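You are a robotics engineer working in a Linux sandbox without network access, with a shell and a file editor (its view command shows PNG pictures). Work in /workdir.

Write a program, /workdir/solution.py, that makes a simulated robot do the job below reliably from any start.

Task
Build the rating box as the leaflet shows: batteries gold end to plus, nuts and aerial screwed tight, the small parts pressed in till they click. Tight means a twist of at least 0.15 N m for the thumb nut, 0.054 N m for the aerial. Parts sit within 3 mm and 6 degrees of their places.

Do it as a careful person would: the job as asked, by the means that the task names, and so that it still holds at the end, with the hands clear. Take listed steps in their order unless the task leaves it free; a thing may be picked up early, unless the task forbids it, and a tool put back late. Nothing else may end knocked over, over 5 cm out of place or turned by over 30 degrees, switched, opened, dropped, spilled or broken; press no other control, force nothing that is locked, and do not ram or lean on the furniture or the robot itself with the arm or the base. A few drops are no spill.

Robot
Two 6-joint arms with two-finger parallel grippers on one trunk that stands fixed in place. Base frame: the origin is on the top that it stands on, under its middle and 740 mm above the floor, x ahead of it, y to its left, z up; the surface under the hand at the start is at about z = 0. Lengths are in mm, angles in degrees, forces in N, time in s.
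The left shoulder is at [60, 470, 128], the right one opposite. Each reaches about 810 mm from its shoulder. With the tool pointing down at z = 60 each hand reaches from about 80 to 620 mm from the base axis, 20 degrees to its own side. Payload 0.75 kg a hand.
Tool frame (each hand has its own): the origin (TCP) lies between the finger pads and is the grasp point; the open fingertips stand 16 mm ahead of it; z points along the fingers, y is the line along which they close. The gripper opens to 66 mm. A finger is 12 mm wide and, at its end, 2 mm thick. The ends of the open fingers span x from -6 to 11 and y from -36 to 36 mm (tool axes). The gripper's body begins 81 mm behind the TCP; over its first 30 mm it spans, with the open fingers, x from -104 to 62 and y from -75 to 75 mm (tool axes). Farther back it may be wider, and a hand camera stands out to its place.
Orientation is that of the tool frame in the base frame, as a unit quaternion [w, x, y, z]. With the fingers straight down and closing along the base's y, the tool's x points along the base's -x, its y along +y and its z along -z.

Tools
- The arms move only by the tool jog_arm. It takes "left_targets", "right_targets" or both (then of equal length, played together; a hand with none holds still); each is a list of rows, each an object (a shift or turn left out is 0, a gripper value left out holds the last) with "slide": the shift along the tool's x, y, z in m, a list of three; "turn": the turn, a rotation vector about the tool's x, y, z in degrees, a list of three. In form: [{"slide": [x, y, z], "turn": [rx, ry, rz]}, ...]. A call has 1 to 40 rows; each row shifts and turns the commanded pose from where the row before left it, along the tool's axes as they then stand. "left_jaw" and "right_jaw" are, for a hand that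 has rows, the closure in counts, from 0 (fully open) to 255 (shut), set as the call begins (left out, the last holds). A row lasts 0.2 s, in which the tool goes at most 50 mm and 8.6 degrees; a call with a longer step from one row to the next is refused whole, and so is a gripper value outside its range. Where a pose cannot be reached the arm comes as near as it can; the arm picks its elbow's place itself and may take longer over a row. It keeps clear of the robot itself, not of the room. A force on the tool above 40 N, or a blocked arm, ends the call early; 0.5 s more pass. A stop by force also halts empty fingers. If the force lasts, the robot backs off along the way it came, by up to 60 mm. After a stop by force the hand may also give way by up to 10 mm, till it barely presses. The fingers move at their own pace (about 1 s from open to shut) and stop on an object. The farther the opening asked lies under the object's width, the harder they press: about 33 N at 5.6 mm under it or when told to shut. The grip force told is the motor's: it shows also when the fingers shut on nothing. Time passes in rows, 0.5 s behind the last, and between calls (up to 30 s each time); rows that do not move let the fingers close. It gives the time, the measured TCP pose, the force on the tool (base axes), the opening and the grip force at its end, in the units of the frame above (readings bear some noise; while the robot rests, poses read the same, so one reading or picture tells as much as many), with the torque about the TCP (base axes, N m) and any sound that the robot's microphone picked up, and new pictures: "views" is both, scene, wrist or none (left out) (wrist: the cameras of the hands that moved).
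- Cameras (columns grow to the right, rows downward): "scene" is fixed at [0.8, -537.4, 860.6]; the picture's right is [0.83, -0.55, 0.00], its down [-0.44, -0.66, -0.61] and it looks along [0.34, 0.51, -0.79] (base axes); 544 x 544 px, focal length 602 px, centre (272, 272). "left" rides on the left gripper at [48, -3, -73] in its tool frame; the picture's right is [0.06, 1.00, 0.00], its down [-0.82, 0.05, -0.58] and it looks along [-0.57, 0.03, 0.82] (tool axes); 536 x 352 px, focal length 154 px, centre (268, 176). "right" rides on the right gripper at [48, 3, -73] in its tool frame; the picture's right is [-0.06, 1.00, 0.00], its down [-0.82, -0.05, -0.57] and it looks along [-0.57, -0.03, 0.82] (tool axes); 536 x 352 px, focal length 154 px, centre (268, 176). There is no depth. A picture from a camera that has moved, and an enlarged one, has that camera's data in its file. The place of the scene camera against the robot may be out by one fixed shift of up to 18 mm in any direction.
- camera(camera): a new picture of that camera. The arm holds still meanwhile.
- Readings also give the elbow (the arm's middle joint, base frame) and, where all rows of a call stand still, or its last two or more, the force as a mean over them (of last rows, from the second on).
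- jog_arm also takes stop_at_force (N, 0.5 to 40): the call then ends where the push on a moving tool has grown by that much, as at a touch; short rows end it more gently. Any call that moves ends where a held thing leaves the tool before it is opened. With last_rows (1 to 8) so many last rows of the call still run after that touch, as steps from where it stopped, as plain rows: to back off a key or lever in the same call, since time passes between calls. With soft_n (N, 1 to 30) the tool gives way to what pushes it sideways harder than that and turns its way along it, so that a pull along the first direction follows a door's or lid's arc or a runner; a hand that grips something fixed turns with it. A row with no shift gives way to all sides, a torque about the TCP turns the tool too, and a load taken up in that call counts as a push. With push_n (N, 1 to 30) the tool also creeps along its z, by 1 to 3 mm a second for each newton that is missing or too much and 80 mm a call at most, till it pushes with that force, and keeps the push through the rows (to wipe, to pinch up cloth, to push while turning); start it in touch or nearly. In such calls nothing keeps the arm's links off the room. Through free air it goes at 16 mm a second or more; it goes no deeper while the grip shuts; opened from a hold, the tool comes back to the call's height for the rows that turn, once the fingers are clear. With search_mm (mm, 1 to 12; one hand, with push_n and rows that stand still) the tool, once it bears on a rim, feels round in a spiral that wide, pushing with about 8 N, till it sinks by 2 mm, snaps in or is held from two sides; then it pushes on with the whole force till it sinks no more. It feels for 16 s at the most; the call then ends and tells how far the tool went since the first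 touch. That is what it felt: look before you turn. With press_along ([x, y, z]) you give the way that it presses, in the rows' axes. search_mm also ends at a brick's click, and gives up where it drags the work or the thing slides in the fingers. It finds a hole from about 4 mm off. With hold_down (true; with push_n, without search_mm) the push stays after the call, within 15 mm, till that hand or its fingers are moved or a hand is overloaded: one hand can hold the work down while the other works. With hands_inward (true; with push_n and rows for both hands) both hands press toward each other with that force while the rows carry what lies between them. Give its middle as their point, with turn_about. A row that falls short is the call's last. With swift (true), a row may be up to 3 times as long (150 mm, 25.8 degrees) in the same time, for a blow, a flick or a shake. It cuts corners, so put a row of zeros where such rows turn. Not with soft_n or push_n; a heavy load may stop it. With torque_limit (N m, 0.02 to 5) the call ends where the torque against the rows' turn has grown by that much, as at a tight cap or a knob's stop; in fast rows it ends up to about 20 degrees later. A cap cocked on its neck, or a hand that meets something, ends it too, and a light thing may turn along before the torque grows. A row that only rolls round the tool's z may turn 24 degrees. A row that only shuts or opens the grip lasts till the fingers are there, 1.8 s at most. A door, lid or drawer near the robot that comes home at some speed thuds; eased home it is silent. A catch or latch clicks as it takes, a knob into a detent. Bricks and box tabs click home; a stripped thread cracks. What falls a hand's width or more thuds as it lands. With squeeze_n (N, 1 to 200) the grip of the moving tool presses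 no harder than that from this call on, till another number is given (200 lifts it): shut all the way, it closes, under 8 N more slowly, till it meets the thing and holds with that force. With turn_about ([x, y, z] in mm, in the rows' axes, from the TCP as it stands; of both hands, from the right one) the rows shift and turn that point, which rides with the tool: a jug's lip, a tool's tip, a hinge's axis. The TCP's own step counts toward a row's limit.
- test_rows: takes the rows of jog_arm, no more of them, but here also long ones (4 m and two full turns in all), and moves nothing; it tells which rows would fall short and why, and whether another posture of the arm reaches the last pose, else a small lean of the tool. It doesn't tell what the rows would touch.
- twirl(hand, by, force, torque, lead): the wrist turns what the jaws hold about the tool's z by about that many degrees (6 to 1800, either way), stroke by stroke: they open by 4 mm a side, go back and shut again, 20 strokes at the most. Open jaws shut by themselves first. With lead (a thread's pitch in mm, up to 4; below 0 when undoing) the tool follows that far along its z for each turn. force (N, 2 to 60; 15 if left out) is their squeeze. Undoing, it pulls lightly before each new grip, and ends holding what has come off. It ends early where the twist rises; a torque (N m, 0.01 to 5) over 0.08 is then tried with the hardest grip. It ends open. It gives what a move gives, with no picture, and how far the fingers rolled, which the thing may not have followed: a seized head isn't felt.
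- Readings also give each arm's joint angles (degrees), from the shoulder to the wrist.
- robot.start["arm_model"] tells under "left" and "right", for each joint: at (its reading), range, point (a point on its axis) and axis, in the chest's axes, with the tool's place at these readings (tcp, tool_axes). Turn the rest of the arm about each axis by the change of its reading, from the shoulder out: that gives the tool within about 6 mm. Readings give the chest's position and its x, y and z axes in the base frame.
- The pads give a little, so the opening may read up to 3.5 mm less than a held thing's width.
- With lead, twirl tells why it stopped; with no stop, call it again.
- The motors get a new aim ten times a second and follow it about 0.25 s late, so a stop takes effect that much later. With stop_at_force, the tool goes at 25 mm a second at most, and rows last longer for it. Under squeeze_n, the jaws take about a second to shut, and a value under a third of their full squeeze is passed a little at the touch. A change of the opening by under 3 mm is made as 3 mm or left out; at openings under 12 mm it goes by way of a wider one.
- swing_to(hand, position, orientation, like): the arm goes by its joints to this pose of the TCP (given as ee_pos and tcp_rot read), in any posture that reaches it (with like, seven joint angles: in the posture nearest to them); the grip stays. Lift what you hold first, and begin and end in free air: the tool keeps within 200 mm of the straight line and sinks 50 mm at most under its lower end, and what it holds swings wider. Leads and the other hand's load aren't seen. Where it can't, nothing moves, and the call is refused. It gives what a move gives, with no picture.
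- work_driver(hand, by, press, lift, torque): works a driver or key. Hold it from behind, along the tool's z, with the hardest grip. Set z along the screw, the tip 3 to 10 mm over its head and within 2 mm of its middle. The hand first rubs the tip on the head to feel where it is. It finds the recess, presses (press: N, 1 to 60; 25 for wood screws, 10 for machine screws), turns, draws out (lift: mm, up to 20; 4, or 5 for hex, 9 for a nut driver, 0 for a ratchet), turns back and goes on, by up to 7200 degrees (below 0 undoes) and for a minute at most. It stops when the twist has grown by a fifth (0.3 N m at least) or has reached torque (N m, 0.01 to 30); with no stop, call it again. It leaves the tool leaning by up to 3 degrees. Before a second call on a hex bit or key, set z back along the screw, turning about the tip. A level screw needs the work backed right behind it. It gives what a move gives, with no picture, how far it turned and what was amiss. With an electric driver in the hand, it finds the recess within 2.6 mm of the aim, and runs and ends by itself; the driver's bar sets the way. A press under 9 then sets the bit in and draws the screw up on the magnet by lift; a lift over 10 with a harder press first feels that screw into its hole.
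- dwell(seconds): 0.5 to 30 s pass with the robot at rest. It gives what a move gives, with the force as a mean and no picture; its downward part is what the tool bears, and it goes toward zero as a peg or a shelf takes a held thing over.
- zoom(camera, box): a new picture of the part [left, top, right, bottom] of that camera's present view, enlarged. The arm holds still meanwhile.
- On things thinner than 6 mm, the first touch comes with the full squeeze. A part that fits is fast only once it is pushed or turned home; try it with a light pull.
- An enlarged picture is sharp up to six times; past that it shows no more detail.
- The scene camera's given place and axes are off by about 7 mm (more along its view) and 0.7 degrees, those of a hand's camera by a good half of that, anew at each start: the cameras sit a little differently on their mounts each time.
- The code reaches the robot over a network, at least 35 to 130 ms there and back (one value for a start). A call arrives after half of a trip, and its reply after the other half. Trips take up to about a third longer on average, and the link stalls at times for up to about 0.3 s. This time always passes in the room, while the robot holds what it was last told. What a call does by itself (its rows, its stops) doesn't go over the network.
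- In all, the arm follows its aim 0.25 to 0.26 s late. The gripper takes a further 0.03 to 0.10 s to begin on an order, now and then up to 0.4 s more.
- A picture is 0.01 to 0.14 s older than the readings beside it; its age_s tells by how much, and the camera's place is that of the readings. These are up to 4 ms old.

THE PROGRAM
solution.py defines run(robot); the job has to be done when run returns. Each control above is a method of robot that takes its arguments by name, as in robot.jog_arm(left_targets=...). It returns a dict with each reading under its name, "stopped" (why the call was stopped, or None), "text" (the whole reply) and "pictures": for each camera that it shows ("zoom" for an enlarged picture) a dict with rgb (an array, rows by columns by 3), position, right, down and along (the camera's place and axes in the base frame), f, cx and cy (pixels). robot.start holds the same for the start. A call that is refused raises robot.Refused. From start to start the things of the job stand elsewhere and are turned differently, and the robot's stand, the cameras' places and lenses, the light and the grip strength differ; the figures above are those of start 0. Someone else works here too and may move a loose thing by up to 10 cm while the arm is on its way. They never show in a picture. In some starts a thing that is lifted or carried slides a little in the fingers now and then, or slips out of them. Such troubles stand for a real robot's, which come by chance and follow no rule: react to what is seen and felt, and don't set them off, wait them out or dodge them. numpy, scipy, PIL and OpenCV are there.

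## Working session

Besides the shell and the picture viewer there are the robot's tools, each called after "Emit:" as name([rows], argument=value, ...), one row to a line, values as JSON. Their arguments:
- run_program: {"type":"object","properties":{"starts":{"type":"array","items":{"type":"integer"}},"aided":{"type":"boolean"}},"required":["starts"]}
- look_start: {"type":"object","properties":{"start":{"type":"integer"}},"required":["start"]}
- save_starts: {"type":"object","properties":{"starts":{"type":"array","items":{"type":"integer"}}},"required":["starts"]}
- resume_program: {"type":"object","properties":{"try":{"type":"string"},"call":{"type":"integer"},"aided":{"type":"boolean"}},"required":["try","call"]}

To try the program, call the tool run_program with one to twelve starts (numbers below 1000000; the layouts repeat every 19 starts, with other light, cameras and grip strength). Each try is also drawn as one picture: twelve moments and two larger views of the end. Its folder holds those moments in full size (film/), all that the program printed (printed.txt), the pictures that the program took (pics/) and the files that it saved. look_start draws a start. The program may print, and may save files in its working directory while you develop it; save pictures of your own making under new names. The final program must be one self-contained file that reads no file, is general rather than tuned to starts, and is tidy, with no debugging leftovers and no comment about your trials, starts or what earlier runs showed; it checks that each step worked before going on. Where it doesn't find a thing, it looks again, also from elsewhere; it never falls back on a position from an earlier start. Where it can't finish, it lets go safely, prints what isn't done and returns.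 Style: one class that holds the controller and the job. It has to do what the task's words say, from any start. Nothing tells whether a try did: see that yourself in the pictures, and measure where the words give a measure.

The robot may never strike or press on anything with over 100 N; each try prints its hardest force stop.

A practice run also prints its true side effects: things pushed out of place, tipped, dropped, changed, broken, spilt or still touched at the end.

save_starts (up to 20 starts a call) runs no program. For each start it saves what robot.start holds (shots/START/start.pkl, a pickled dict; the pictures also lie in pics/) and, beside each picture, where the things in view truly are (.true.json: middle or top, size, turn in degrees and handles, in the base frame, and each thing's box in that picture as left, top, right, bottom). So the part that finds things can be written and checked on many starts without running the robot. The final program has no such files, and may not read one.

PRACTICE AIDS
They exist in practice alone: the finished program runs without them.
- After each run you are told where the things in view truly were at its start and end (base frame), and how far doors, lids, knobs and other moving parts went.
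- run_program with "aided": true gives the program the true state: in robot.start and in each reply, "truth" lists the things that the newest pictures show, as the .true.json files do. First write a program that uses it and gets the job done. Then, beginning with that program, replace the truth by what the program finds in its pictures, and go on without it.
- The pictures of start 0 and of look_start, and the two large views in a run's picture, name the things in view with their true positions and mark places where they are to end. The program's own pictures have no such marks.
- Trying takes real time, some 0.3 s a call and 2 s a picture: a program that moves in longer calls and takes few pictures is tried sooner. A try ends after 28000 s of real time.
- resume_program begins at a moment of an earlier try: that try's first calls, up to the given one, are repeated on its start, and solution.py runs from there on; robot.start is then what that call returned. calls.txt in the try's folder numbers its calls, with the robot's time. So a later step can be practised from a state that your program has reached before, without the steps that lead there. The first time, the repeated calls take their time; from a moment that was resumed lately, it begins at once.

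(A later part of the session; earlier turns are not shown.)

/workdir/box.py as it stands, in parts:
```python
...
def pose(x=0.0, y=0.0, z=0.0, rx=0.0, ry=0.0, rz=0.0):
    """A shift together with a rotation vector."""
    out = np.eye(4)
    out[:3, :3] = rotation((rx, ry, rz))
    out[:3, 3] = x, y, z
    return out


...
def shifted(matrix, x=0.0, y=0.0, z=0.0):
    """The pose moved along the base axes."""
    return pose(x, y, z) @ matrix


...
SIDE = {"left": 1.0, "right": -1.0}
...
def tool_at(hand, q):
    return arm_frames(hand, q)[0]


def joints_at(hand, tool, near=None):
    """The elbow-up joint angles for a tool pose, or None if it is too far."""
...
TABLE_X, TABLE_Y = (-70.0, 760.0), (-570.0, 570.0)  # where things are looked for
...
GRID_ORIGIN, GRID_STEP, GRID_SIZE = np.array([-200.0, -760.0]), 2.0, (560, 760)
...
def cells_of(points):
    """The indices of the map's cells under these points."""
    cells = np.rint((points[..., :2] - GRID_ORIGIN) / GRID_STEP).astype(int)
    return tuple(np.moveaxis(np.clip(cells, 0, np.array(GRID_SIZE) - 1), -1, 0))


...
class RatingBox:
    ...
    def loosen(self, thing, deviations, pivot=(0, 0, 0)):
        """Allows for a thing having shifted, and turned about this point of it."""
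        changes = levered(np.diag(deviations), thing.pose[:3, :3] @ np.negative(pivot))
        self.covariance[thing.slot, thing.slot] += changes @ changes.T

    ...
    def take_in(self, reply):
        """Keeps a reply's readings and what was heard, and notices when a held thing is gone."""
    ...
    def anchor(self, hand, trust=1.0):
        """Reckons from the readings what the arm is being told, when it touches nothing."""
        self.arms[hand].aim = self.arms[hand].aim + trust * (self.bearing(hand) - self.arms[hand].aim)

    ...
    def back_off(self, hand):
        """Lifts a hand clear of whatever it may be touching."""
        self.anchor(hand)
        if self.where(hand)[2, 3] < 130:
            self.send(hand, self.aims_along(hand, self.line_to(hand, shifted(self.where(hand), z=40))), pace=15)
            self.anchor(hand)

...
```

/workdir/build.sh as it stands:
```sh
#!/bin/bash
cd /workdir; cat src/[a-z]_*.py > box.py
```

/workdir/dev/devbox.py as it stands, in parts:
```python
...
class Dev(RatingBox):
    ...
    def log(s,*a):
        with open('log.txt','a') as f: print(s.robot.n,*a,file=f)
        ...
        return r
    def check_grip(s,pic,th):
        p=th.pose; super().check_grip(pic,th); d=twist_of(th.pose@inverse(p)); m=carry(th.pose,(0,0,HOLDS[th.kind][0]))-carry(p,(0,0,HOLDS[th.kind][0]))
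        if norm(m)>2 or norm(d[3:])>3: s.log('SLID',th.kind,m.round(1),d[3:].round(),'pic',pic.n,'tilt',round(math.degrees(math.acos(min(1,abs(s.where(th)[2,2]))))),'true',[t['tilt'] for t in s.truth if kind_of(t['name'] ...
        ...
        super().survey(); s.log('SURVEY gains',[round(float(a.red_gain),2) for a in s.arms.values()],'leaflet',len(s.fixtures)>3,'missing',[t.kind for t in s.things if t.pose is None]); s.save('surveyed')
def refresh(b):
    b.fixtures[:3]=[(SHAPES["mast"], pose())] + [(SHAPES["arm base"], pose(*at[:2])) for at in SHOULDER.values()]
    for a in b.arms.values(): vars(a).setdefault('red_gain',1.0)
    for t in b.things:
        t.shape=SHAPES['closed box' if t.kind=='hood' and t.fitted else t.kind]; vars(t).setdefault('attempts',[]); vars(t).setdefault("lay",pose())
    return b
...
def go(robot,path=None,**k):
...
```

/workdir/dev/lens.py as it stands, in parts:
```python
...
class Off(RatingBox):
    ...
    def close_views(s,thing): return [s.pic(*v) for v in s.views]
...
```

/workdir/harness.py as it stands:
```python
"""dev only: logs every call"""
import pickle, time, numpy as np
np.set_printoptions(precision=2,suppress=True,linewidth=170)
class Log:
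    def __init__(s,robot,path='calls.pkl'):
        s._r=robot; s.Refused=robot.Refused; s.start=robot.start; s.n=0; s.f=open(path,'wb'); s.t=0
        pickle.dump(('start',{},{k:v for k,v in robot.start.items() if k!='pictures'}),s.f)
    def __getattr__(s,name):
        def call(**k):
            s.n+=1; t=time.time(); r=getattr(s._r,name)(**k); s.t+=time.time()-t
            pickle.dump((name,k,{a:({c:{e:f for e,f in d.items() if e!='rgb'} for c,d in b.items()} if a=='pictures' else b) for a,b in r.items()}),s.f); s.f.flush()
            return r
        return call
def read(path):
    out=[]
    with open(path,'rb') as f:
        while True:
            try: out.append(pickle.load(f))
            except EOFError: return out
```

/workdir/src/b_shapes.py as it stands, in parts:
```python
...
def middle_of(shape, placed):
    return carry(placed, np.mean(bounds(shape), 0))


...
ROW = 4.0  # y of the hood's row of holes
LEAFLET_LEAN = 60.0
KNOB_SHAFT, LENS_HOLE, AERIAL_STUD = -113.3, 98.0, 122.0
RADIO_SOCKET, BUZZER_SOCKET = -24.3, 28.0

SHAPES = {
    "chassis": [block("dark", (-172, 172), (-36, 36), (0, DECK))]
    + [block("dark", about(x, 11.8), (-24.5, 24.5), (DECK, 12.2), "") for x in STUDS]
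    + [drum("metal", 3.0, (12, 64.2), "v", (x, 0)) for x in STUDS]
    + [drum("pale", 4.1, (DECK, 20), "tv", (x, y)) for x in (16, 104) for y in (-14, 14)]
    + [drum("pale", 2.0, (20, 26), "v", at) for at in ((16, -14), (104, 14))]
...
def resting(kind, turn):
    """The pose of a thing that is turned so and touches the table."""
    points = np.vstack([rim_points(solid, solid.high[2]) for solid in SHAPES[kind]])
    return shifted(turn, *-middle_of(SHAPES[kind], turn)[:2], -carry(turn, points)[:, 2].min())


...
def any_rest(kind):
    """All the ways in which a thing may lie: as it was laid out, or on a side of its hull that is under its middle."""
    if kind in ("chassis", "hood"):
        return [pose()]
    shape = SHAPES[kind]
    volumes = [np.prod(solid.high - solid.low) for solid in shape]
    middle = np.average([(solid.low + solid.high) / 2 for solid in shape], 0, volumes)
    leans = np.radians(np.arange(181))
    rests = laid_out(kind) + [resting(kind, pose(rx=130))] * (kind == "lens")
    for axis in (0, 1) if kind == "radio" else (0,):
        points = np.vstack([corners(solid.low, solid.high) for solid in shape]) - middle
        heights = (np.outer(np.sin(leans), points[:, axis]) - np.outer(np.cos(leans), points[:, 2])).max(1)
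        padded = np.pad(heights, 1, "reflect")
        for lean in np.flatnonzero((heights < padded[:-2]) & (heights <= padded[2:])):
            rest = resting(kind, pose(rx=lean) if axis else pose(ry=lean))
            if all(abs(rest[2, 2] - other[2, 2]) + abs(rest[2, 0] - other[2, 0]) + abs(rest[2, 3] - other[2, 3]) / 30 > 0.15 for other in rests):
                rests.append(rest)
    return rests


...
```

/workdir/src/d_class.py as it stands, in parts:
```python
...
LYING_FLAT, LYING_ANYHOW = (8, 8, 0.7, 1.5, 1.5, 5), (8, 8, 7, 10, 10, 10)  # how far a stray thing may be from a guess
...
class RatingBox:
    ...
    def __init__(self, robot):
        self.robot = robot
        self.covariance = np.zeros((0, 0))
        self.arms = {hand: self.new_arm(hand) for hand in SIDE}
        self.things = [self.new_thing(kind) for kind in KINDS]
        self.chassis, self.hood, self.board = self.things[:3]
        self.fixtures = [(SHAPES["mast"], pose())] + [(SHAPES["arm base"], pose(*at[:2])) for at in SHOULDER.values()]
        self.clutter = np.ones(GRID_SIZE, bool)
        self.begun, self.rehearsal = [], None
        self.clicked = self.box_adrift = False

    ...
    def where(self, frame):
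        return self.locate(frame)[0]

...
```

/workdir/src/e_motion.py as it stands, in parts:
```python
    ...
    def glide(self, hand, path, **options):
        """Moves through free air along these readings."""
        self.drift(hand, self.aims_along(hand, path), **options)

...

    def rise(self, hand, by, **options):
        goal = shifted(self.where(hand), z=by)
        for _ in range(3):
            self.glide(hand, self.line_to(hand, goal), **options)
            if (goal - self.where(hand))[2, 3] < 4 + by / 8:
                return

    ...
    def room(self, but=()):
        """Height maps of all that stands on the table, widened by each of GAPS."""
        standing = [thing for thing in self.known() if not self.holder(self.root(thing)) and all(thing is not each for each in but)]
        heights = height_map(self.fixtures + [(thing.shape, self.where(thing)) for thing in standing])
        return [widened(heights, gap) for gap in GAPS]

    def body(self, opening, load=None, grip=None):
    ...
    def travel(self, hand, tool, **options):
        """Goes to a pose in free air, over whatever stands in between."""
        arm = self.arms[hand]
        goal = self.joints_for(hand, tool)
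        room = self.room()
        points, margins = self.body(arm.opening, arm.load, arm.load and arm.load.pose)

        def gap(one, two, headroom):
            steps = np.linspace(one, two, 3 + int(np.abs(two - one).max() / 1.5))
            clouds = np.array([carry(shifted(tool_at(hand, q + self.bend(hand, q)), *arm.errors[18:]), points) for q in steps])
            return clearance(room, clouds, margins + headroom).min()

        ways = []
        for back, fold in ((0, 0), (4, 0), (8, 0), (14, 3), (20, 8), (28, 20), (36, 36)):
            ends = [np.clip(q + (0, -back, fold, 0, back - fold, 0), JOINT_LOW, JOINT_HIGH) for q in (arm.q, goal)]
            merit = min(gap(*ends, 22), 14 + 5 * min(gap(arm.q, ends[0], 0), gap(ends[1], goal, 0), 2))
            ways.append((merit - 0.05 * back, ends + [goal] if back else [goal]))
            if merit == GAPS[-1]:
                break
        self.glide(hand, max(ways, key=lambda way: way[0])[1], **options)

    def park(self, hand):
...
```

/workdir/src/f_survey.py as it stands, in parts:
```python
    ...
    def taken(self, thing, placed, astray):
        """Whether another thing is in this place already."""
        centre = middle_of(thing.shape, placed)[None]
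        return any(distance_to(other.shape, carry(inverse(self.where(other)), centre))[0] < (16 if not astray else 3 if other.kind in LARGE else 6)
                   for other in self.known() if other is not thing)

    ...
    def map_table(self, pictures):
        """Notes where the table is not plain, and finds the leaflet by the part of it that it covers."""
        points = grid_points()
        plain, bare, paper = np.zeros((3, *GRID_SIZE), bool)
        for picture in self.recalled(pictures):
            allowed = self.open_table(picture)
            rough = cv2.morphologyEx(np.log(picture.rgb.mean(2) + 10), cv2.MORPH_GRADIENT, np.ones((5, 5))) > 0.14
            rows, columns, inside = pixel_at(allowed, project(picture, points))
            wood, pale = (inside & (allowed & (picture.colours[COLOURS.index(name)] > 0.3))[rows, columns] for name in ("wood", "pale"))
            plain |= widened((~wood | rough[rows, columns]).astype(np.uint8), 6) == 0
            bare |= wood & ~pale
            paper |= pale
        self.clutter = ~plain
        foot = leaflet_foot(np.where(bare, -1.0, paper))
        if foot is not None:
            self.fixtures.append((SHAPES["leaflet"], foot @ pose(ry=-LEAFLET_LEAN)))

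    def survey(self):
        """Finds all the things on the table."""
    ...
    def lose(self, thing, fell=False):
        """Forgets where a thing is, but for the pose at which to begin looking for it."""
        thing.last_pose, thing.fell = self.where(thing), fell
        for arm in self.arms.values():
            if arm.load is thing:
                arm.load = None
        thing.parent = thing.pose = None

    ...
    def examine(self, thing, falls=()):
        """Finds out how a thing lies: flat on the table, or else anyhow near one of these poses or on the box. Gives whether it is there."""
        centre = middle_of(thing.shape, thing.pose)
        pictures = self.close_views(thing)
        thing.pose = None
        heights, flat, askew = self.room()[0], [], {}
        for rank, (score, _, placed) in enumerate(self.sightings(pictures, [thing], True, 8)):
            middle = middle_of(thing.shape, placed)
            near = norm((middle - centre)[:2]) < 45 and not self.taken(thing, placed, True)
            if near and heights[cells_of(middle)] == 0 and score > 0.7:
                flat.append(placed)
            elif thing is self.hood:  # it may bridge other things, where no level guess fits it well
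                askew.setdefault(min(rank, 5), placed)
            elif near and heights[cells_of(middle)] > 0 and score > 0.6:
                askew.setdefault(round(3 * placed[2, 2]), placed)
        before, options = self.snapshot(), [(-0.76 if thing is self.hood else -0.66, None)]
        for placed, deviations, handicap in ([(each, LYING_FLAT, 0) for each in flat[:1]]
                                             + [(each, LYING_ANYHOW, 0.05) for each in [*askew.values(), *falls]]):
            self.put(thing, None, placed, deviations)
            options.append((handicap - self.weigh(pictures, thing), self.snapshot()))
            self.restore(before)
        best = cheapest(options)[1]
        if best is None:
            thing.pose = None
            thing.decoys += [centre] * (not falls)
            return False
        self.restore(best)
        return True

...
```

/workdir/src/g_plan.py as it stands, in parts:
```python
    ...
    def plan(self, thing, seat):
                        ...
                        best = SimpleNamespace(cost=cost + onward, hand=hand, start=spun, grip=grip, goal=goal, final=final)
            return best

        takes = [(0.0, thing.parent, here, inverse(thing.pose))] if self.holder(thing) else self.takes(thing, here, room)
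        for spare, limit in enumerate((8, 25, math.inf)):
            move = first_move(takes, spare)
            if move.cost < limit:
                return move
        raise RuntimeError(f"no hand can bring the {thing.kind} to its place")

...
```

```bash
cd /workdir; cp -r src src_bak11; python - <<'E'
import re
def sub(f,a,b):
    s=open('src/'+f).read(); assert s.count(a)==1,(f,a,s.count(a)); open('src/'+f,'w').write(s.replace(a,b))
sub('b_shapes.py','[resting(kind, pose(rx=130))] * (kind == "lens")','[resting(kind, pose(rx=DOME_FACET))] * (kind == "lens")')
sub('b_shapes.py','LEAFLET_LEAN = 60.0\n','LEAFLET_LEAN = 60.0\nLEAFLET_DEPTH = 200.0  # from its lower edge to the wall that it stands before\nDOME_FACET = 147.0  # the lens can rest on its dome when it is tipped so far from upright\n')
sub('d_class.py','        self.clutter = np.ones(GRID_SIZE, bool)\n','        self.clutter, self.wall = np.ones(GRID_SIZE, bool), TABLE_X[1] + LEAFLET_DEPTH / 2\n')
sub('e_motion.py','''for thing in standing])
''','''for thing in standing])
        heights[cells_of(np.array([self.wall, 0]))[0]:] = 900
''')
sub('e_motion.py','''    def rise(self, hand, by, **options):
        goal =''','''    def rise(self, hand, by, **options):
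        """Goes straight up by so much, or as far as the arm reaches."""
        while by > 15 and joints_at(hand, shifted(self.where(hand), z=by + 10)) is None:
            by -= 5
        goal =''')
sub('e_motion.py','''        self.glide(hand, max(ways, key=lambda way: way[0])[1], **options)
''','''        merit, way = max(ways, key=lambda option: option[0])
        if merit < 0:
            options["stop_at_force"] = 20
        self.glide(hand, way, **options)
''')
sub('e_motion.py','"""Goes to a pose in free air, over whatever stands in between."""','"""Goes to a pose in free air, over whatever stands in between; gently if no way is surely free."""')
sub('f_survey.py','''            self.fixtures.append((SHAPES["leaflet"], foot @ pose(ry=-LEAFLET_LEAN)))
''','''            self.fixtures.append((SHAPES["leaflet"], foot @ pose(ry=-LEAFLET_LEAN)))
            self.wall = foot[0, 3] + LEAFLET_DEPTH
''')
sub('f_survey.py','''        """Whether another thing is in this place already."""
        centre = middle_of(thing.shape, placed)[None]
        return any(''','''        """Whether another thing is in this place already, or it is by the wall."""
        centre = middle_of(thing.shape, placed)[None]
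        if centre[0, 0] > self.wall - LEAFLET_DEPTH / 2:
            return True
        return any(''')
sub('f_survey.py','''        pictures = self.close_views(thing)
        thing.pose = None
        heights, flat, askew = self.room()[0], [], {}
''','''        try:
            pictures = self.close_views(thing)
        finally:
            thing.pose = None
        heights, flat, askew = self.room()[0], {}, {}
''')
sub('f_survey.py','''                flat.append(placed)
''','''                flat.setdefault(round(10 * placed[2, 2]), placed)
''')
sub('f_survey.py','''([(each, LYING_FLAT, 0) for each in flat[:1]]
''','''([(each, LYING_FLAT, lesser) for each, lesser in zip(flat.values(), (0, 0.03))]
''')
sub('g_plan.py','''        raise RuntimeError(f"no hand can bring''','''        if thing.parent is None:
            thing.decoys.append(middle_of(thing.shape, here))
            self.lose(thing)
        raise RuntimeError(f"no hand can bring''')
E
sed -i 's/^def refresh(b):/def refresh(b):\n    vars(b).setdefault("wall",b.fixtures[3][1][0,3]+LEAFLET_DEPTH if len(b.fixtures)>3 else 860)/' dev/devbox.py
./build.sh; python dev/lens.py; sed -n 575,600p runs/069_start92/calls.txt; grep -l "286.0, -177.0, 10.0" runs/*/log.txt
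```

```text
 SIGHT [(0.88, 147, [149, 65, 11]), (0.8, 48, [147, 69, 9]), (0.65, 0, [148, 68, 10]), (0.63, 90, [149, 65, 8]), (0.56, 180, [149, 63, 10])]
 WEIGH 147 -> [149.  67.  11.] 146 0.86
 WEIGH 48 -> [147.  70.   9.] 47 0.67
((599, 'left'), (602, 'right')) True [ 150.   61.   20.   19. -168.  -51.]
 SIGHT [(0.93, 147, [510, -396, 11]), (0.68, 48, [511, -395, 9]), (0.58, 0, [509, -395, 10]), (0.54, 180, [508, -398, 10]), (0.49, 90, [512, -393, 8])]
 WEIGH 147 -> [ 511. -395.   11.] 147 0.91
((710, 'right'), (712, 'right')) True [ 507. -399.   20.   69.  145.   43.]
 SIGHT [(0.93, 147, [510, -396, 11]), (0.68, 48, [511, -395, 9]), (0.67, 90, [510, -397, 8]), (0.6, 0, [509, -395, 10]), (0.54, 180, [508, -398, 10])]
 WEIGH 147 -> [ 510. -396.   11.] 147 0.91
((788, 'right'), (790, 'right')) True [ 506. -400.   20.   68.  145.   43.]
575 1334.7 s jog_arm
576 1334.8 s zoom
577 1338.2 s jog_arm
578 1342.0 s jog_arm
579 1342.2 s zoom
580 1346.2 s jog_arm
581 1350.0 s jog_arm
582 1354.0 s jog_arm
583 1355.6 s jog_arm
584 1356.6 s jog_arm
585 1358.2 s jog_arm
586 1359.7 s jog_arm
587 1361.5 s jog_arm
588 1365.8 s jog_arm
589 1368.5 s jog_arm
590 1368.7 s zoom
591 1371.4 s jog_arm
592 1374.3 s jog_arm
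593 1374.4 s zoom
594 1377.4 s jog_arm
595 1380.1 s jog_arm
596 1380.2 s zoom
597 1385.9 s jog_arm
598 1389.6 s jog_arm
599 1389.7 s zoom
600 1393.5 s jog_arm
runs/051_start13/log.txt
```

```bash
cd /workdir; python - <<'E'
s=open('dev/devbox.py').read()
s=s.replace("    def check_grip(s,pic,th):","""    def glide(s,hand,path,**k):
        if 'stop_at_force' in k: s.log('GENTLE',hand,s.where(hand)[:3,3].round(),'->',tool_at(hand,path[-1])[:3,3].round(),[f.name for f in traceback.extract_stack() if 'box.py' in f.filename and 'devbox' not in f.filename][-4:])
        super().glide(hand,path,**k)
    def check_grip(s,pic,th):""",1)
open('dev/devbox.py','w').write(s)
E
cat > solution.py <<'E'
import sys; sys.path[:0]=['/workdir/dev']
import devbox
from devbox import *
def run(robot):
    old=devbox.resume
    def res(robot,path):
        b=old(robot,path); b.take_in(robot.start)
        for h in SIDE: b.anchor(h); b.back_off(h)
        b.lose([t for t in b.things if t.kind=='lens'][0]); b.loosen(b.chassis,(5,5,0,0,0,2)); return b
    devbox.resume=res
    go(robot,'070_start92/done13',patience=8)
E
```

```text
(no output)
```

Emit:
resume_program(try="069_start92", call=587, aided=true)

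```text
start 92: the program ran to its end; ended at 1814 s after 178 calls; force stops 0; side effects: none; picture: runs/071_start92/film.png
truly, at the start (base frame, mm): rating box chassis middle [265.0, 20.0, 33.0], turned -90.0 degrees; circuit board middle [167.0, 269.0, 22.0], turned -61.0 degrees; rating box hood middle [379.0, -244.0, 28.0], turned 91.0 degrees; battery middle [399.0, 282.0, 15.0], turned -68.0 degrees; battery middle [446.0, 300.0, 15.0], turned -68.0 degrees; radio module middle [362.0, -20.0, 8.0], turned -154.0 degrees; buzzer middle [274.0, 296.0, 8.0], turned -129.0 degrees; thumb nut middle [194.0, 27.0, 9.0], turned 48.0 degrees; thumb nut middle [185.0, -101.0, 9.0], turned -171.0 degrees; red push button middle [111.0, -239.0, 12.0], turned 150.0 degrees; orange push button middle [273.0, -309.0, 12.0], turned -16.0 degrees; yellow push button middle [166.0, -260.0, 12.0], turned -116.0 degrees; green push button middle [304.0, -244.0, 12.0], turned 48.0 degrees; blue push button middle [205.0, -190.0, 12.0], turned -49.0 degrees; volume knob middle [427.0, 84.0, 9.0], turned 142.0 degrees; lamp lens middle [146.0, -9.0, 10.0], turned -58.0 degrees
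truly, at the end (base frame, mm): rating box chassis middle [264.0, 21.0, 33.0], turned -90.0 degrees; rating box hood middle [264.0, 20.0, 37.0], turned -90.0 degrees; battery middle [263.0, 129.0, 21.0], turned -90.0 degrees; battery middle [264.0, 65.0, 21.0], turned -90.0 degrees; radio module middle [264.0, -14.0, 31.0], turned -90.0 degrees; buzzer middle [264.0, -67.0, 31.0], turned 141.0 degrees; thumb nut middle [263.0, 173.0, 62.0], turned -136.0 degrees; thumb nut middle [264.0, -131.0, 62.0], turned 168.0 degrees; red push button middle [267.0, 94.0, 54.0], turned -120.0 degrees; orange push button middle [268.0, 59.0, 54.0], turned 78.0 degrees; yellow push button middle [268.0, 24.0, 54.0], turned -103.0 degrees; green push button middle [268.0, -11.0, 54.0], turned 91.0 degrees; blue push button middle [268.0, -46.0, 54.0], turned -56.0 degrees; volume knob middle [267.0, 133.0, 62.0], turned -115.0 degrees; lamp lens middle [268.0, -78.0, 58.0], turned -27.0 degrees; aerial middle [268.0, -102.0, 90.0], turned 89.0 degrees
lens: the right hand missed the lens
```

```bash
cd /workdir; cut -c1-210 runs/071_start92/log.txt | grep -v " settle " | head -120
```

```text
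580 STEP 14 lens
589  pic112 hood True score 0.85 share 0.90 moved [-2.   1.7  1.1  0.3 -0.2  0.5]
589 SIGHTED [110, 111, 112] [(0.9, 147, [149, 65, 11]), (0.8, 48, [149, 64, 9]), (0.77, 0, [148, 67, 10]), (0.74, 90, [148, 65, 8])]
595 EXAMINE [113, 114] [(0.88, 147, [149, 64, 11]), (0.82, 48, [148, 68, 9]), (0.65, 0, [148, 66, 10]), (0.62, 90, [149, 64, 8])]
595  pic113 lens True score 0.92 share 0.87 moved [-0.   0.2 -0.4  0.6  0.2 -0.1]
595  pic114 lens True score 0.80 share 0.88 moved [ 1.6  1.5 -1.4  0.   0.4 -0.9]
595 WEIGH z 20 tilt 147 -> [149.  66.  11.] 146 0.87
595  pic113 lens True score 0.61 share 0.65 moved [  1.8  -3.7   0.2  -0.1  -1.7 -16.4]
595  pic114 lens True score 0.67 share 0.97 moved [ 0.7  4.  -0.6  1.   0.3  3.8]
595 WEIGH z 3 tilt 48 -> [147.  68.   9.] 48 0.72
596 FOUND lens ([149.0, 66.0, 11.0], 146) pics 110-114 true ['([141.0, 70.0, 10.0], 147)']
596 PLAN lens left cost 6.9 final False from [150.  60.  19.] to None pitch 15 0s
599  pic115 lens True score 0.95 share 0.93 moved [-0.6 -0.6 -0.4  0.1  0.1  0.3]
602  pic116 lens True score 0.95 share 0.94 moved [-0.3 -0.3 -0.1  0.   0.   0.2]
607 CLASP lens True open 14.3 pad [ 2.9 -0.  12.6]
613  pic117 lens True score 0.79 share 0.86 moved [-0.   1.2 -0.1 -0.7 -0.1  0.3]
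613 RECEIVE held [-1.5 -0.  -0.3] grip z 30.0
613  held [-1.5 -0.  -0.3]
614  pic118 lens True score 0.78 share 0.93 moved [ 4.2 -1.1  1.  -0.2  0.1 -0.5]
616  held [ 1.7 -1.4 -0.4]
617  pic119 lens True score 0.88 share 0.90 moved [-0.1  0.1  0.3  0.1  0.1 -0.5]
622  held [ 1.  -1.  -2.5]
623  pic120 lens True score 0.92 share 0.91 moved [ 0.5 -0.  -0.6 -0.2  0.  -0.4]
626  held [ 1.  -1.4 -2.5]
627  pic121 lens True score 0.93 share 0.91 moved [-0.1  0.   0.1 -0.  -0.  -0.1]
631 CLASP lens False open 26.0 pad [ 5.1 -1.1  9.3]
631 RECEIVED left [ 1.  -1.4 -2.5]
634 SETDOWN lens [425. 388.  20.]
636  pic122 lens True score 0.84 share 0.93 moved [-0.   0.   0.4 -0.   0.1  0. ]
639 PUSH 4   F [-0.4 -0.8  8.8] open 14.3 
642 LETGO z 19.0 rose [-2.1  0.9 31.7]
643 SETBACK RuntimeError: the right hand missed the lens ['receive']
643 SAVED setback643
644 PLAN lens left cost 6.1 final False from [425. 387.  20.] to None pitch 15 0s
646  pic123 lens True score 0.96 share 0.89 moved [-1.2  0.2 -0.3  0.1  0.1 -1.5]
648  pic124 lens True score 0.96 share 0.84 moved [ 0.1 -0.1 -0.2  0.   0.1 -0.4]
653 CLASP lens True open 14.3 pad [ 2.7 -0.  11.6]
659  pic125 lens True score 0.78 share 0.83 moved [ 0.2  0.5  0.1 -0.6  0.   0.6]
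659 RECEIVE held [-1.2 -0.  -0.8] grip z 30.0
659  held [-1.2 -0.  -0.8]
660  pic126 lens True score 0.79 share 0.95 moved [ 3.8 -0.8  0.  -0.1  0.  -0.6]
662  held [ 1.2 -1.7 -0.8]
663  pic127 lens True score 0.88 share 0.92 moved [-0.3 -0.   0.8 -0.1  0.  -0.4]
669  held [ 0.8 -0.7 -2.8]
670  pic128 lens True score 0.89 share 0.93 moved [ 0.6 -0.1 -0.5 -0.2 -0.  -0.4]
673  held [ 1.  -1.2 -2.8]
674  pic129 lens True score 0.92 share 0.94 moved [ 0.4 -0.1 -0.2 -0.1  0.1 -0.2]
677  held [ 2.3  0.  29.5]
677 CLASP lens True open 14.0 pad [ 2.3  0.  17. ]
677 RECEIVED right [ 2.3  0.  29.5]
682  pic130 lens True score 0.95 share 0.75 moved [-2.1 -0.  -0.6  0.   0.   0. ]
682  pic130 lens True score 0.95 share 0.75 moved [-2.2  0.  -0.4 -0.   0.   0. ]
682 SLID lens [ 2.1 -0.   0.6] [0. 0. 0.] pic 130 tilt 0 true [1]
682 PLAN lens right cost 0.8 final True from [ 234. -300.  230.] to [272. -86.  48.] pitch 0 0s
684  pic131 lens True score 0.59 share 0.78 moved [-0.   0.1 -0.  -0.   0.   0. ]
684  pic131 lens True score 0.59 share 0.77 moved [-0.   0.2 -0.1 -0.   0.   0. ]
684  pic131 hood True score 0.95 share 0.98 moved [ 3.1  3.4  1.1  0.4 -0.6 -0.1]
686  pic132 lens True score 0.69 share 0.82 moved [-0.  -0.3  0.3 -0.   0.   0. ]
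686  pic132 hood True score 0.96 share 0.90 moved [ 0.7  0.1 -0.1 -0.  -0.1 -0.1]
688 HOVER off [-0.1  0.5  8.3] lean 0.0 pad [ 4.5  0.  17.4] q [ 60.  21.  89.   4.  72. -25.] truetilt [1]
689 PUSH 5  off [ 0.2 -0.1  1.6] lean 0.1 F [-0.1  0.5  3.7] open 14.0 
690  pic133 lens True score 0.62 share 0.74 moved [ 0.1  0.  -0.2 -0.  -0.   0. ]
690  pic133 lens True score 0.62 share 0.73 moved [ 0.1  0.  -0.2 -0.   0.   0. ]
690  pic133 hood True score 0.96 share 1.00 moved [ 0.1  0.7 -0.1 -0.1 -0.  -0.1]
690 GAUGE [0.9 0.  1.6] lean 0 pic 133 true [(59.0, 1)]
691 REPLY None snap 
691 PUSH 10  off [-0.2 -0.1  0.7] lean 0.0 F [-0.3  1.1 11.1] open 14.0 click
694 LETGO z 48.6 rose [-1.  -3.1 25. ]
695  pic134 hood True score 0.94 share 0.96 moved [-0.2 -1.3 -0.8 -0.4  0.1 -0.1]
695  pic134 lens True score 0.89 share 0.83 moved [-0.3  1.3  0.  -2.6  2.  -0.1]
695 INSPECT off [-0.4 -0.2  0.7] lean 2.6 pic 134 true [(58.0, 0)]
696 TRUE chassis [263.0, 20.0] -90.0 | lens [98.  4. 58.] yaw 63 tilt 0
696 SAVED done14
696 STEP 15 aerial
696 PLAN aerial right cost 0.9 final True from [ 133. -163.    5.] to [ 272. -108.   53.] pitch 0 0s
698  pic135 aerial True score 0.82 share 0.81 moved [-0.6 -0.5 -1.9 -0.7  0.3  1.1]
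700  pic136 aerial True score 0.86 share 0.74 moved [ 0.1 -0.  -0.3 -0.1  0.  -0.3]
705 CLASP aerial True open 13.5 pad [ 1.7 -0.  11.2]
708  pic137 aerial True score 0.88 share 0.64 moved [0.6 0.8 0.  0.1 0.1 0. ]
708  pic137 aerial True score 0.88 share 0.62 moved [ 0.7  0.9 -0.   0.5 -0.2  0. ]
708  pic137 hood True score 0.93 share 0.96 moved [ 1.7  3.7  2.2  0.8 -0.2  0. ]
711  pic138 aerial True score 0.81 share 0.56 moved [ 0.1  0.2 -0.5 -0.   0.1  0. ]
711  pic138 aerial True score 0.81 share 0.56 moved [ 0.1  0.2 -0.5 -0.1  0.1  0. ]
711  pic138 hood True score 0.92 share 0.99 moved [ 0.5  0.6  0.8  0.3 -0.  -0. ]
712 HOVER off [-0.1 -0.5 12.1] lean 0.1 pad [ 0.4 -0.2 11.7] q [58. 16. 94.  4. 72.  3.] truetilt [1, 0]
713 PUSH 5  off [0.  0.7 1.7] lean 0.0 F [0.9 0.4 3.2] open 13.5 
714  pic139 aerial True score 0.81 share 0.57 moved [-0.1 -0.2 -1.2 -0.2  0.2 -0. ]
714  pic139 aerial True score 0.82 share 0.59 moved [-0.3 -0.4 -0.5 -1.3  1.  -0. ]
714  pic139 hood True score 0.96 share 0.99 moved [-0.1 -0.9 -0.8 -0.3  0.1 -0. ]
714 GAUGE [-0.6  0.7  1.7] lean 0 pic 139 true [(93.0, 0)]
732 REPLY stopped in row 38 (right hand): the torque grew by the amount asked; the commanded pose is now the measured one None 
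734 RUNDOWN 1199 [ 0.04 -0.05  0.03 -0.03  0.06 -0.05  0.02 -0.04  0.04 -0.06 -0.15 -0.03] from z 91.1 drift [-0.4 -0.2  0.8]
736  pic140 hood True score 0.94 share 0.99 moved [-0.  -1.1 -0.3 -0.2  0.   0.2]
736  pic140 aerial True score 0.84 share 0.71 moved [ 0.9  0.9 -0.4 -0.4  0.3  0.2]
736 INSPECT off [-0.1  0.3  0.2] lean 0.3 pic 140 true [(91.0, 0)]
751 TIGHTEN 0.142 [0.   0.04 0.08 0.06 0.08 0.21 0.24 0.17] from z 89.4 drift [-0.1 -0.1 -0. ]
753  pic141 hood True score 0.94 share 0.99 moved [-0.1 -0.3  0.  -0.  -0.  -0.2]
753  pic141 aerial True score 0.82 share 0.72 moved [ 0.7  0.4 -0.3 -0.3  0.2  0.2]
753 INSPECT off [-0.1  0.3  0.1] lean 0.2 pic 141 true [(90.0, 0)]
755 TRUE chassis [264.0, 21.0] -90.0 | aerial [123.   4.  90.] yaw 179 tilt 0
755 SAVED done15
756 END 16 fitted, setbacks 1 pics 141 wall 335 robot 311 cpu 24
757 FINAL chassis [264.0, 21.0] -90.0 | aerial [123.   4.  90.] yaw 179 tilt 0 | lens [99.  4. 58.] yaw 63 tilt 0 | knob [-112.    3.   62.] yaw -25 tilt 0 | blue [67.  4. 54.] yaw 34 tilt 0 | green [32.  4. 54
```

```bash
cd /workdir; python - <<'E'
import glob,re
rows=[]
for f in sorted(glob.glob('runs/0[5-7]*/log.txt')):
    L=open(f).read().split('\n')
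    for i,l in enumerate(L):
        if 'RECEIVE held' in l:
            j=next((k for k in range(i,len(L)) if 'RECEIVED' in L[k]),None)
            if j is None: continue
            pre=next((L[k] for k in range(i,0,-1) if 'CLASP' in L[k]),'')
            cl=[x for x in L[i:j] if 'CLASP' in x]; held=[re.sub(r'\s+',' ',x.split('held')[1]) for x in L[i+1:j] if ' held' in x]
            pl=next((L[k] for k in range(i,0,-1) if 'PLAN' in L[k]),'')
            if 'lens' in pre: print(f.split('/')[1],re.findall(r'pitch \d+',pl),re.sub(r'\s+',' ',pre.split('True')[-1]),'|',re.sub(r'\s+',' ',l.split('held')[1]),'|',held[2] if len(held)>2 else '','|',re.sub(r'\s+',' ',cl[0].split('lens')[-1]) if cl else 'no clasp')
E
```

```text
050_start10 ['pitch 0'] 658 CLASP lens open 14.6 pad [ 3.7 -0. 14.6] |  [ 3.6 -0.1 1.9] grip z 27.5 |  [ 2.6 1.6 -0.2] |  open 14.3 pad [ 2.6 0. 14.4]
050_start11 ['pitch 35'] 632 CLASP lens open 14.3 pad [ 2.5 0. 15.3] |  [10.7 -0. 4.9] grip z 28.5 |  [ 8.7 -2.6 2. ] |  open 14.3 pad [ 2.4 -0. 16.3]
050_start4 ['pitch 10'] 530 CLASP lens open 14.2 pad [ 2.9 0. 14.2] |  [0.6 0. 1.4] grip z 28.8 |  [-4. 0.4 0.3] |  open 14.2 pad [ 2.7 -0. 16.4]
050_start5 ['pitch 0'] 576 CLASP lens open 14.4 pad [ 2.9 0. 15.4] |  [2. 0. 2.6] grip z 27.5 |  [ 0.1 -1.5 0. ] |  open 13.8 pad [ 3.1 -0. 14.8]
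050_start6 ['pitch 10'] 664 CLASP lens open 14.3 pad [ 2.2 -0. 15.3] |  [3.5 0. 3.3] grip z 27.5 |  [-0. 2.5 1.4] |  open 14.3 pad [ 3.1 0. 15.3]
050_start7 ['pitch 0'] 588 CLASP lens open 14.5 pad [ 3.1 -0. 15.5] |  [ 3.1 -0. 3. ] grip z 27.5 |  [3.1 1.3 2.1] |  open 14.2 pad [ 2.1 0. 14.1]
050_start9 ['pitch 10'] 629 CLASP lens open 14.4 pad [ 1.9 -0. 14.9] |  [ 0.1 -0. 2.3] grip z 28.1 |  [-0.2 -0.3 0.1] |  open 14.2 pad [ 3.5 -0. 15.2]
051_start1 ['pitch 10']  open 14.3 pad [ 3. 0. 14.4] |  [-0.2 0.1 0.5] grip z 29.9 |  [-0.3 0.6 -3.9] |  True open 14.1 pad [ 2.8 -0. 17.8]
051_start12 ['pitch 0']  open 14.3 pad [ 1.9 -0. 13.4] |  [ 2.2 -0. 1. ] grip z 28.1 |  [ 1.9 -0.8 -2.3] |  True open 13.9 pad [ 2.1 0. 16.1]
051_start16 ['pitch 0']  open 14.2 pad [ 2.9 0. 14.9] |  [ 3.3 -0. 2.6] grip z 27.5 |  [ 3.8 -1.2 -0.3] |  True open 14.0 pad [ 2.6 -0. 15.5]
052_start20 ['pitch 0']  open 14.4 pad [ 2.1 -0. 14.4] |  [2.1 0.1 1.7] grip z 27.5 |  [ 1.5 -1. 0.5] |  True open 14.1 pad [ 1.9 -0. 14.8]
052_start21 ['pitch 0']  open 14.5 pad [ 2.9 0. 15.1] |  [2.6 0. 2.7] grip z 27.5 |  [2.9 1.4 1. ] |  True open 14.3 pad [ 3.7 -0. 14.6]
052_start22 ['pitch 0']  open 14.4 pad [ 2.9 -0. 15. ] |  [1.9 0. 1.7] grip z 27.5 |  [ 2.5 -0.7 -0.7] |  True open 14.0 pad [ 2.5 -0. 14.1]
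052_start25 ['pitch 10']  open 14.4 pad [ 2.8 -0. 15.1] |  [-0.5 -0.3 3.2] grip z 27.6 |  [-2. -0.8 0.6] |  True open 14.4 pad [ 3.4 0. 15.6]
052_start31 ['pitch 0']  open 14.6 pad [ 3.3 0. 15.3] |  [3.3 0. 2.6] grip z 27.5 |  [ 0.1 -1. 0.2] |  True open 14.0 pad [ 2.8 0. 15.1]
052_start32 ['pitch 0']  open 14.3 pad [ 2.7 0. 14.2] |  [ 2.5 -0.1 1.1] grip z 28.0 |  [ 3.6 -0.8 -2.1] |  True open 14.3 pad [ 3.4 0. 15.5]
052_start34 ['pitch 15']  open 14.4 pad [ 2.5 0. 14.2] |  [-3.2 -0.1 -0.2] grip z 30.0 |  [-1.6 -4.1 -3.3] |  True open 14.1 pad [ 2.6 0. 17.8]
052_start35 ['pitch 0']  open 14.3 pad [ 3.4 -0. 15.1] |  [ 3.4 -0. 2.6] grip z 27.5 |  [-0. -4.3 0.5] |  True open 13.8 pad [ 2.5 0. 13.9]
052_start36 ['pitch 10']  open 14.4 pad [ 2.1 0. 15.4] |  [ 0.1 -0.1 3. ] grip z 27.5 |  [-0.5 1.4 0.4] |  True open 14.1 pad [ 2.7 -0. 15. ]
052_start37 ['pitch 0']  open 14.4 pad [ 3. 0. 15.] |  [ 3.2 -0. 2.9] grip z 27.5 |  [4.7 1. 1.8] |  True open 14.1 pad [ 0.8 0. 14.6]
052_start38 ['pitch 0']  open 14.6 pad [ 3.1 0. 15.1] |  [ 1.5 0.2 -0. ] grip z 29.0 |  [ 0.6 0.1 -3.2] |  True open 14.2 pad [ 2.5 0. 16.9]
057_start52 ['pitch 0']  open 14.4 pad [ 2. 0. 14.6] |  [ 1.5 -0.1 2.2] grip z 27.5 |  [ 3.8 -2.8 -0.2] |  True open 14.1 pad [ 3.4 0. 14.8]
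057_start56 ['pitch 0']  open 14.6 pad [ 3.1 -0. 15.5] |  [2.6 0. 2.8] grip z 27.5 |  [3.1 3.2 0.5] |  True open 14.0 pad [ 0.3 0. 14.1]
057_start57 ['pitch 0']  open 14.4 pad [ 3. 0. 15.6] |  [2.9 0. 2.9] grip z 27.5 |  [ 1.4 -0.5 1. ] |  True open 14.2 pad [ 3.4 0. 14.4]
057_start58 ['pitch 0']  open 14.4 pad [ 2.1 -0. 14.7] |  [ 2.3 -0. 2. ] grip z 27.5 |  [ 2.2 -0.5 -1.3] |  True open 14.4 pad [ 1.7 -0. 15.4]
057_start59 ['pitch 0']  open 14.4 pad [ 3.2 0. 15.3] |  [ 1.8 -0. 0.6] grip z 28.5 |  [ 5.1 -3.4 -2. ] |  True open 14.0 pad [ 1. -0. 16.]
057_start61 ['pitch 10']  open 14.3 pad [ 3.2 -0. 14.5] |  [0.1 0.1 1. ] grip z 29.3 |  [-2.8 1.5 -2.2] |  True open 13.9 pad [ 3.9 -0. 17. ]
057_start62 ['pitch 0']  open 14.2 pad [ 2.7 0. 15.2] |  [ 2.4 -0. 3. ] grip z 27.5 |  [ 0.1 -1.5 0.1] |  True open 14.2 pad [ 3. 0. 14.6]
057_start63 ['pitch 10']  open 14.6 pad [ 2.6 -0. 14.6] |  [-1.3 -0.1 0.6] grip z 30.0 |  [-1. -0. -2.2] |  False open 26.0 pad [ 0.8 1.3 10. ]
057_start63 ['pitch 0']  open 14.3 pad [ 3.1 -0. 14.3] |  [ 2.4 -0. 1.1] grip z 28.0 |  [ 1.3 1.2 -2.7] |  True open 14.3 pad [ 2.7 0. 14.9]
057_start64 ['pitch 0']  open 14.3 pad [ 3.3 0. 15.3] |  [ 2.4 -0. 2.5] grip z 27.5 |  [ 1.6 -2.5 -1.3] |  True open 14.0 pad [ 2.9 -0. 15.6]
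057_start65 ['pitch 15']  open 14.4 pad [ 2.2 0. 15.3] |  [-1.1 0. 2.9] grip z 28.2 |  [-2.1 -1. 0.7] |  True open 13.8 pad [ 3. 0. 15.]
057_start71 ['pitch 0']  open 14.5 pad [ 2.3 0. 15.3] |  [2. 0. 2.6] grip z 27.5 |  [ 1.5 0.9 -1. ] |  True open 14.3 pad [ 1.9 0. 14.8]
070_start90 ['pitch 0']  open 14.3 pad [ 3.3 -0. 15.5] |  [ 2.9 -0. 1.9] grip z 27.5 |  [ 4.6 -1. -0.4] |  True open 14.3 pad [ 3.6 -0. 14.8]
070_start92 ['pitch 0']  open 14.3 pad [ 3.6 0. 14.4] |  [3.5 0.1 1.7] grip z 27.5 |  [ 0.8 -3.3 -0.2] |  True open 13.8 pad [ 1.3 -0. 15.3]
070_start93 ['pitch 10']  open 14.4 pad [ 1.1 -0. 13. ] |  [-1.3 0.1 0.2] grip z 30.0 |  [-2.6 1.2 -1.3] |  False open 25.9 pad [-0.6 1.9 11. ]
070_start93 ['pitch 0']  open 14.4 pad [ 3.8 -0. 15.5] |  [ 3.5 -0. 3.3] grip z 27.5 |  [ 1.5 -0.6 1.4] |  True open 14.4 pad [ 3. -0. 15.1]
070_start95 ['pitch 0']  open 14.5 pad [ 3.2 0. 14. ] |  [ 3.2 -0. 1.5] grip z 27.5 |  | no clasp
070_start95 ['pitch 0']  open 14.5 pad [ 3.1 0. 14.7] |  [3.6 0. 1.9] grip z 27.5 |  [ 4.3 0.4 -0.3] |  True open 14.3 pad [ 1.4 -0. 15. ]
071_start92 ['pitch 15']  open 14.3 pad [ 2.9 -0. 12.6] |  [-1.5 -0. -0.3] grip z 30.0 |  [ 1. -1. -2.5] |  False open 26.0 pad [ 5.1 -1.1 9.3]
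071_start92 ['pitch 15']  open 14.3 pad [ 2.7 -0. 11.6] |  [-1.2 -0. -0.8] grip z 30.0 |  [ 0.8 -0.7 -2.8] |  True open 14.0 pad [ 2.3 0. 17. ]
```

```bash
cd /workdir; ./build.sh; cp box.py solution.py; cp box.py /tmp/box_072.py; python -m pyflakes solution.py 2>&1 | head; diff /tmp/box_066.py solution.py | head -90
```

```text
python3.13: No module named pyflakes
382a383,384
> LEAFLET_DEPTH = 200.0  # from its lower edge to the wall that it stands before
> DOME_FACET = 147.0  # the lens can rest on its dome when it is tipped so far from upright
526c528
<     rests = laid_out(kind) + [resting(kind, pose(rx=130))] * (kind == "lens")
---
>     rests = laid_out(kind) + [resting(kind, pose(rx=DOME_FACET))] * (kind == "lens")
896c898
<         self.clutter = np.ones(GRID_SIZE, bool)
---
>         self.clutter, self.wall = np.ones(GRID_SIZE, bool), TABLE_X[1] + LEAFLET_DEPTH / 2
1255a1258,1260
>         """Goes straight up by so much, or as far as the arm reaches."""
>         while by > 15 and joints_at(hand, shifted(self.where(hand), z=by + 10)) is None:
>             by -= 5
1325a1331
>         heights[cells_of(np.array([self.wall, 0]))[0]:] = 900
1337c1343
<         """Goes to a pose in free air, over whatever stands in between."""
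---
>         """Goes to a pose in free air, over whatever stands in between; gently if no way is surely free."""
1355c1361,1364
<         self.glide(hand, max(ways, key=lambda way: way[0])[1], **options)
---
>         merit, way = max(ways, key=lambda option: option[0])
>         if merit < 0:
>             options["stop_at_force"] = 20
>         self.glide(hand, way, **options)
1481c1490
<         """Whether another thing is in this place already."""
---
>         """Whether another thing is in this place already, or it is by the wall."""
1482a1492,1493
>         if centre[0, 0] > self.wall - LEAFLET_DEPTH / 2:
>             return True
1512a1524
>             self.wall = foot[0, 3] + LEAFLET_DEPTH
1575,1577c1587,1591
<         pictures = self.close_views(thing)
<         thing.pose = None
<         heights, flat, askew = self.room()[0], [], {}
---
>         try:
>             pictures = self.close_views(thing)
>         finally:
>             thing.pose = None
>         heights, flat, askew = self.room()[0], {}, {}
1582c1596
<                 flat.append(placed)
---
>                 flat.setdefault(round(10 * placed[2, 2]), placed)
1588c1602
<         for placed, deviations, handicap in ([(each, LYING_FLAT, 0) for each in flat[:1]]
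---
>         for placed, deviations, handicap in ([(each, LYING_FLAT, lesser) for each, lesser in zip(flat.values(), (0, 0.03))]
1740a1755,1757
>         if thing.parent is None:
>             thing.decoys.append(middle_of(thing.shape, here))
>             self.lose(thing)
```

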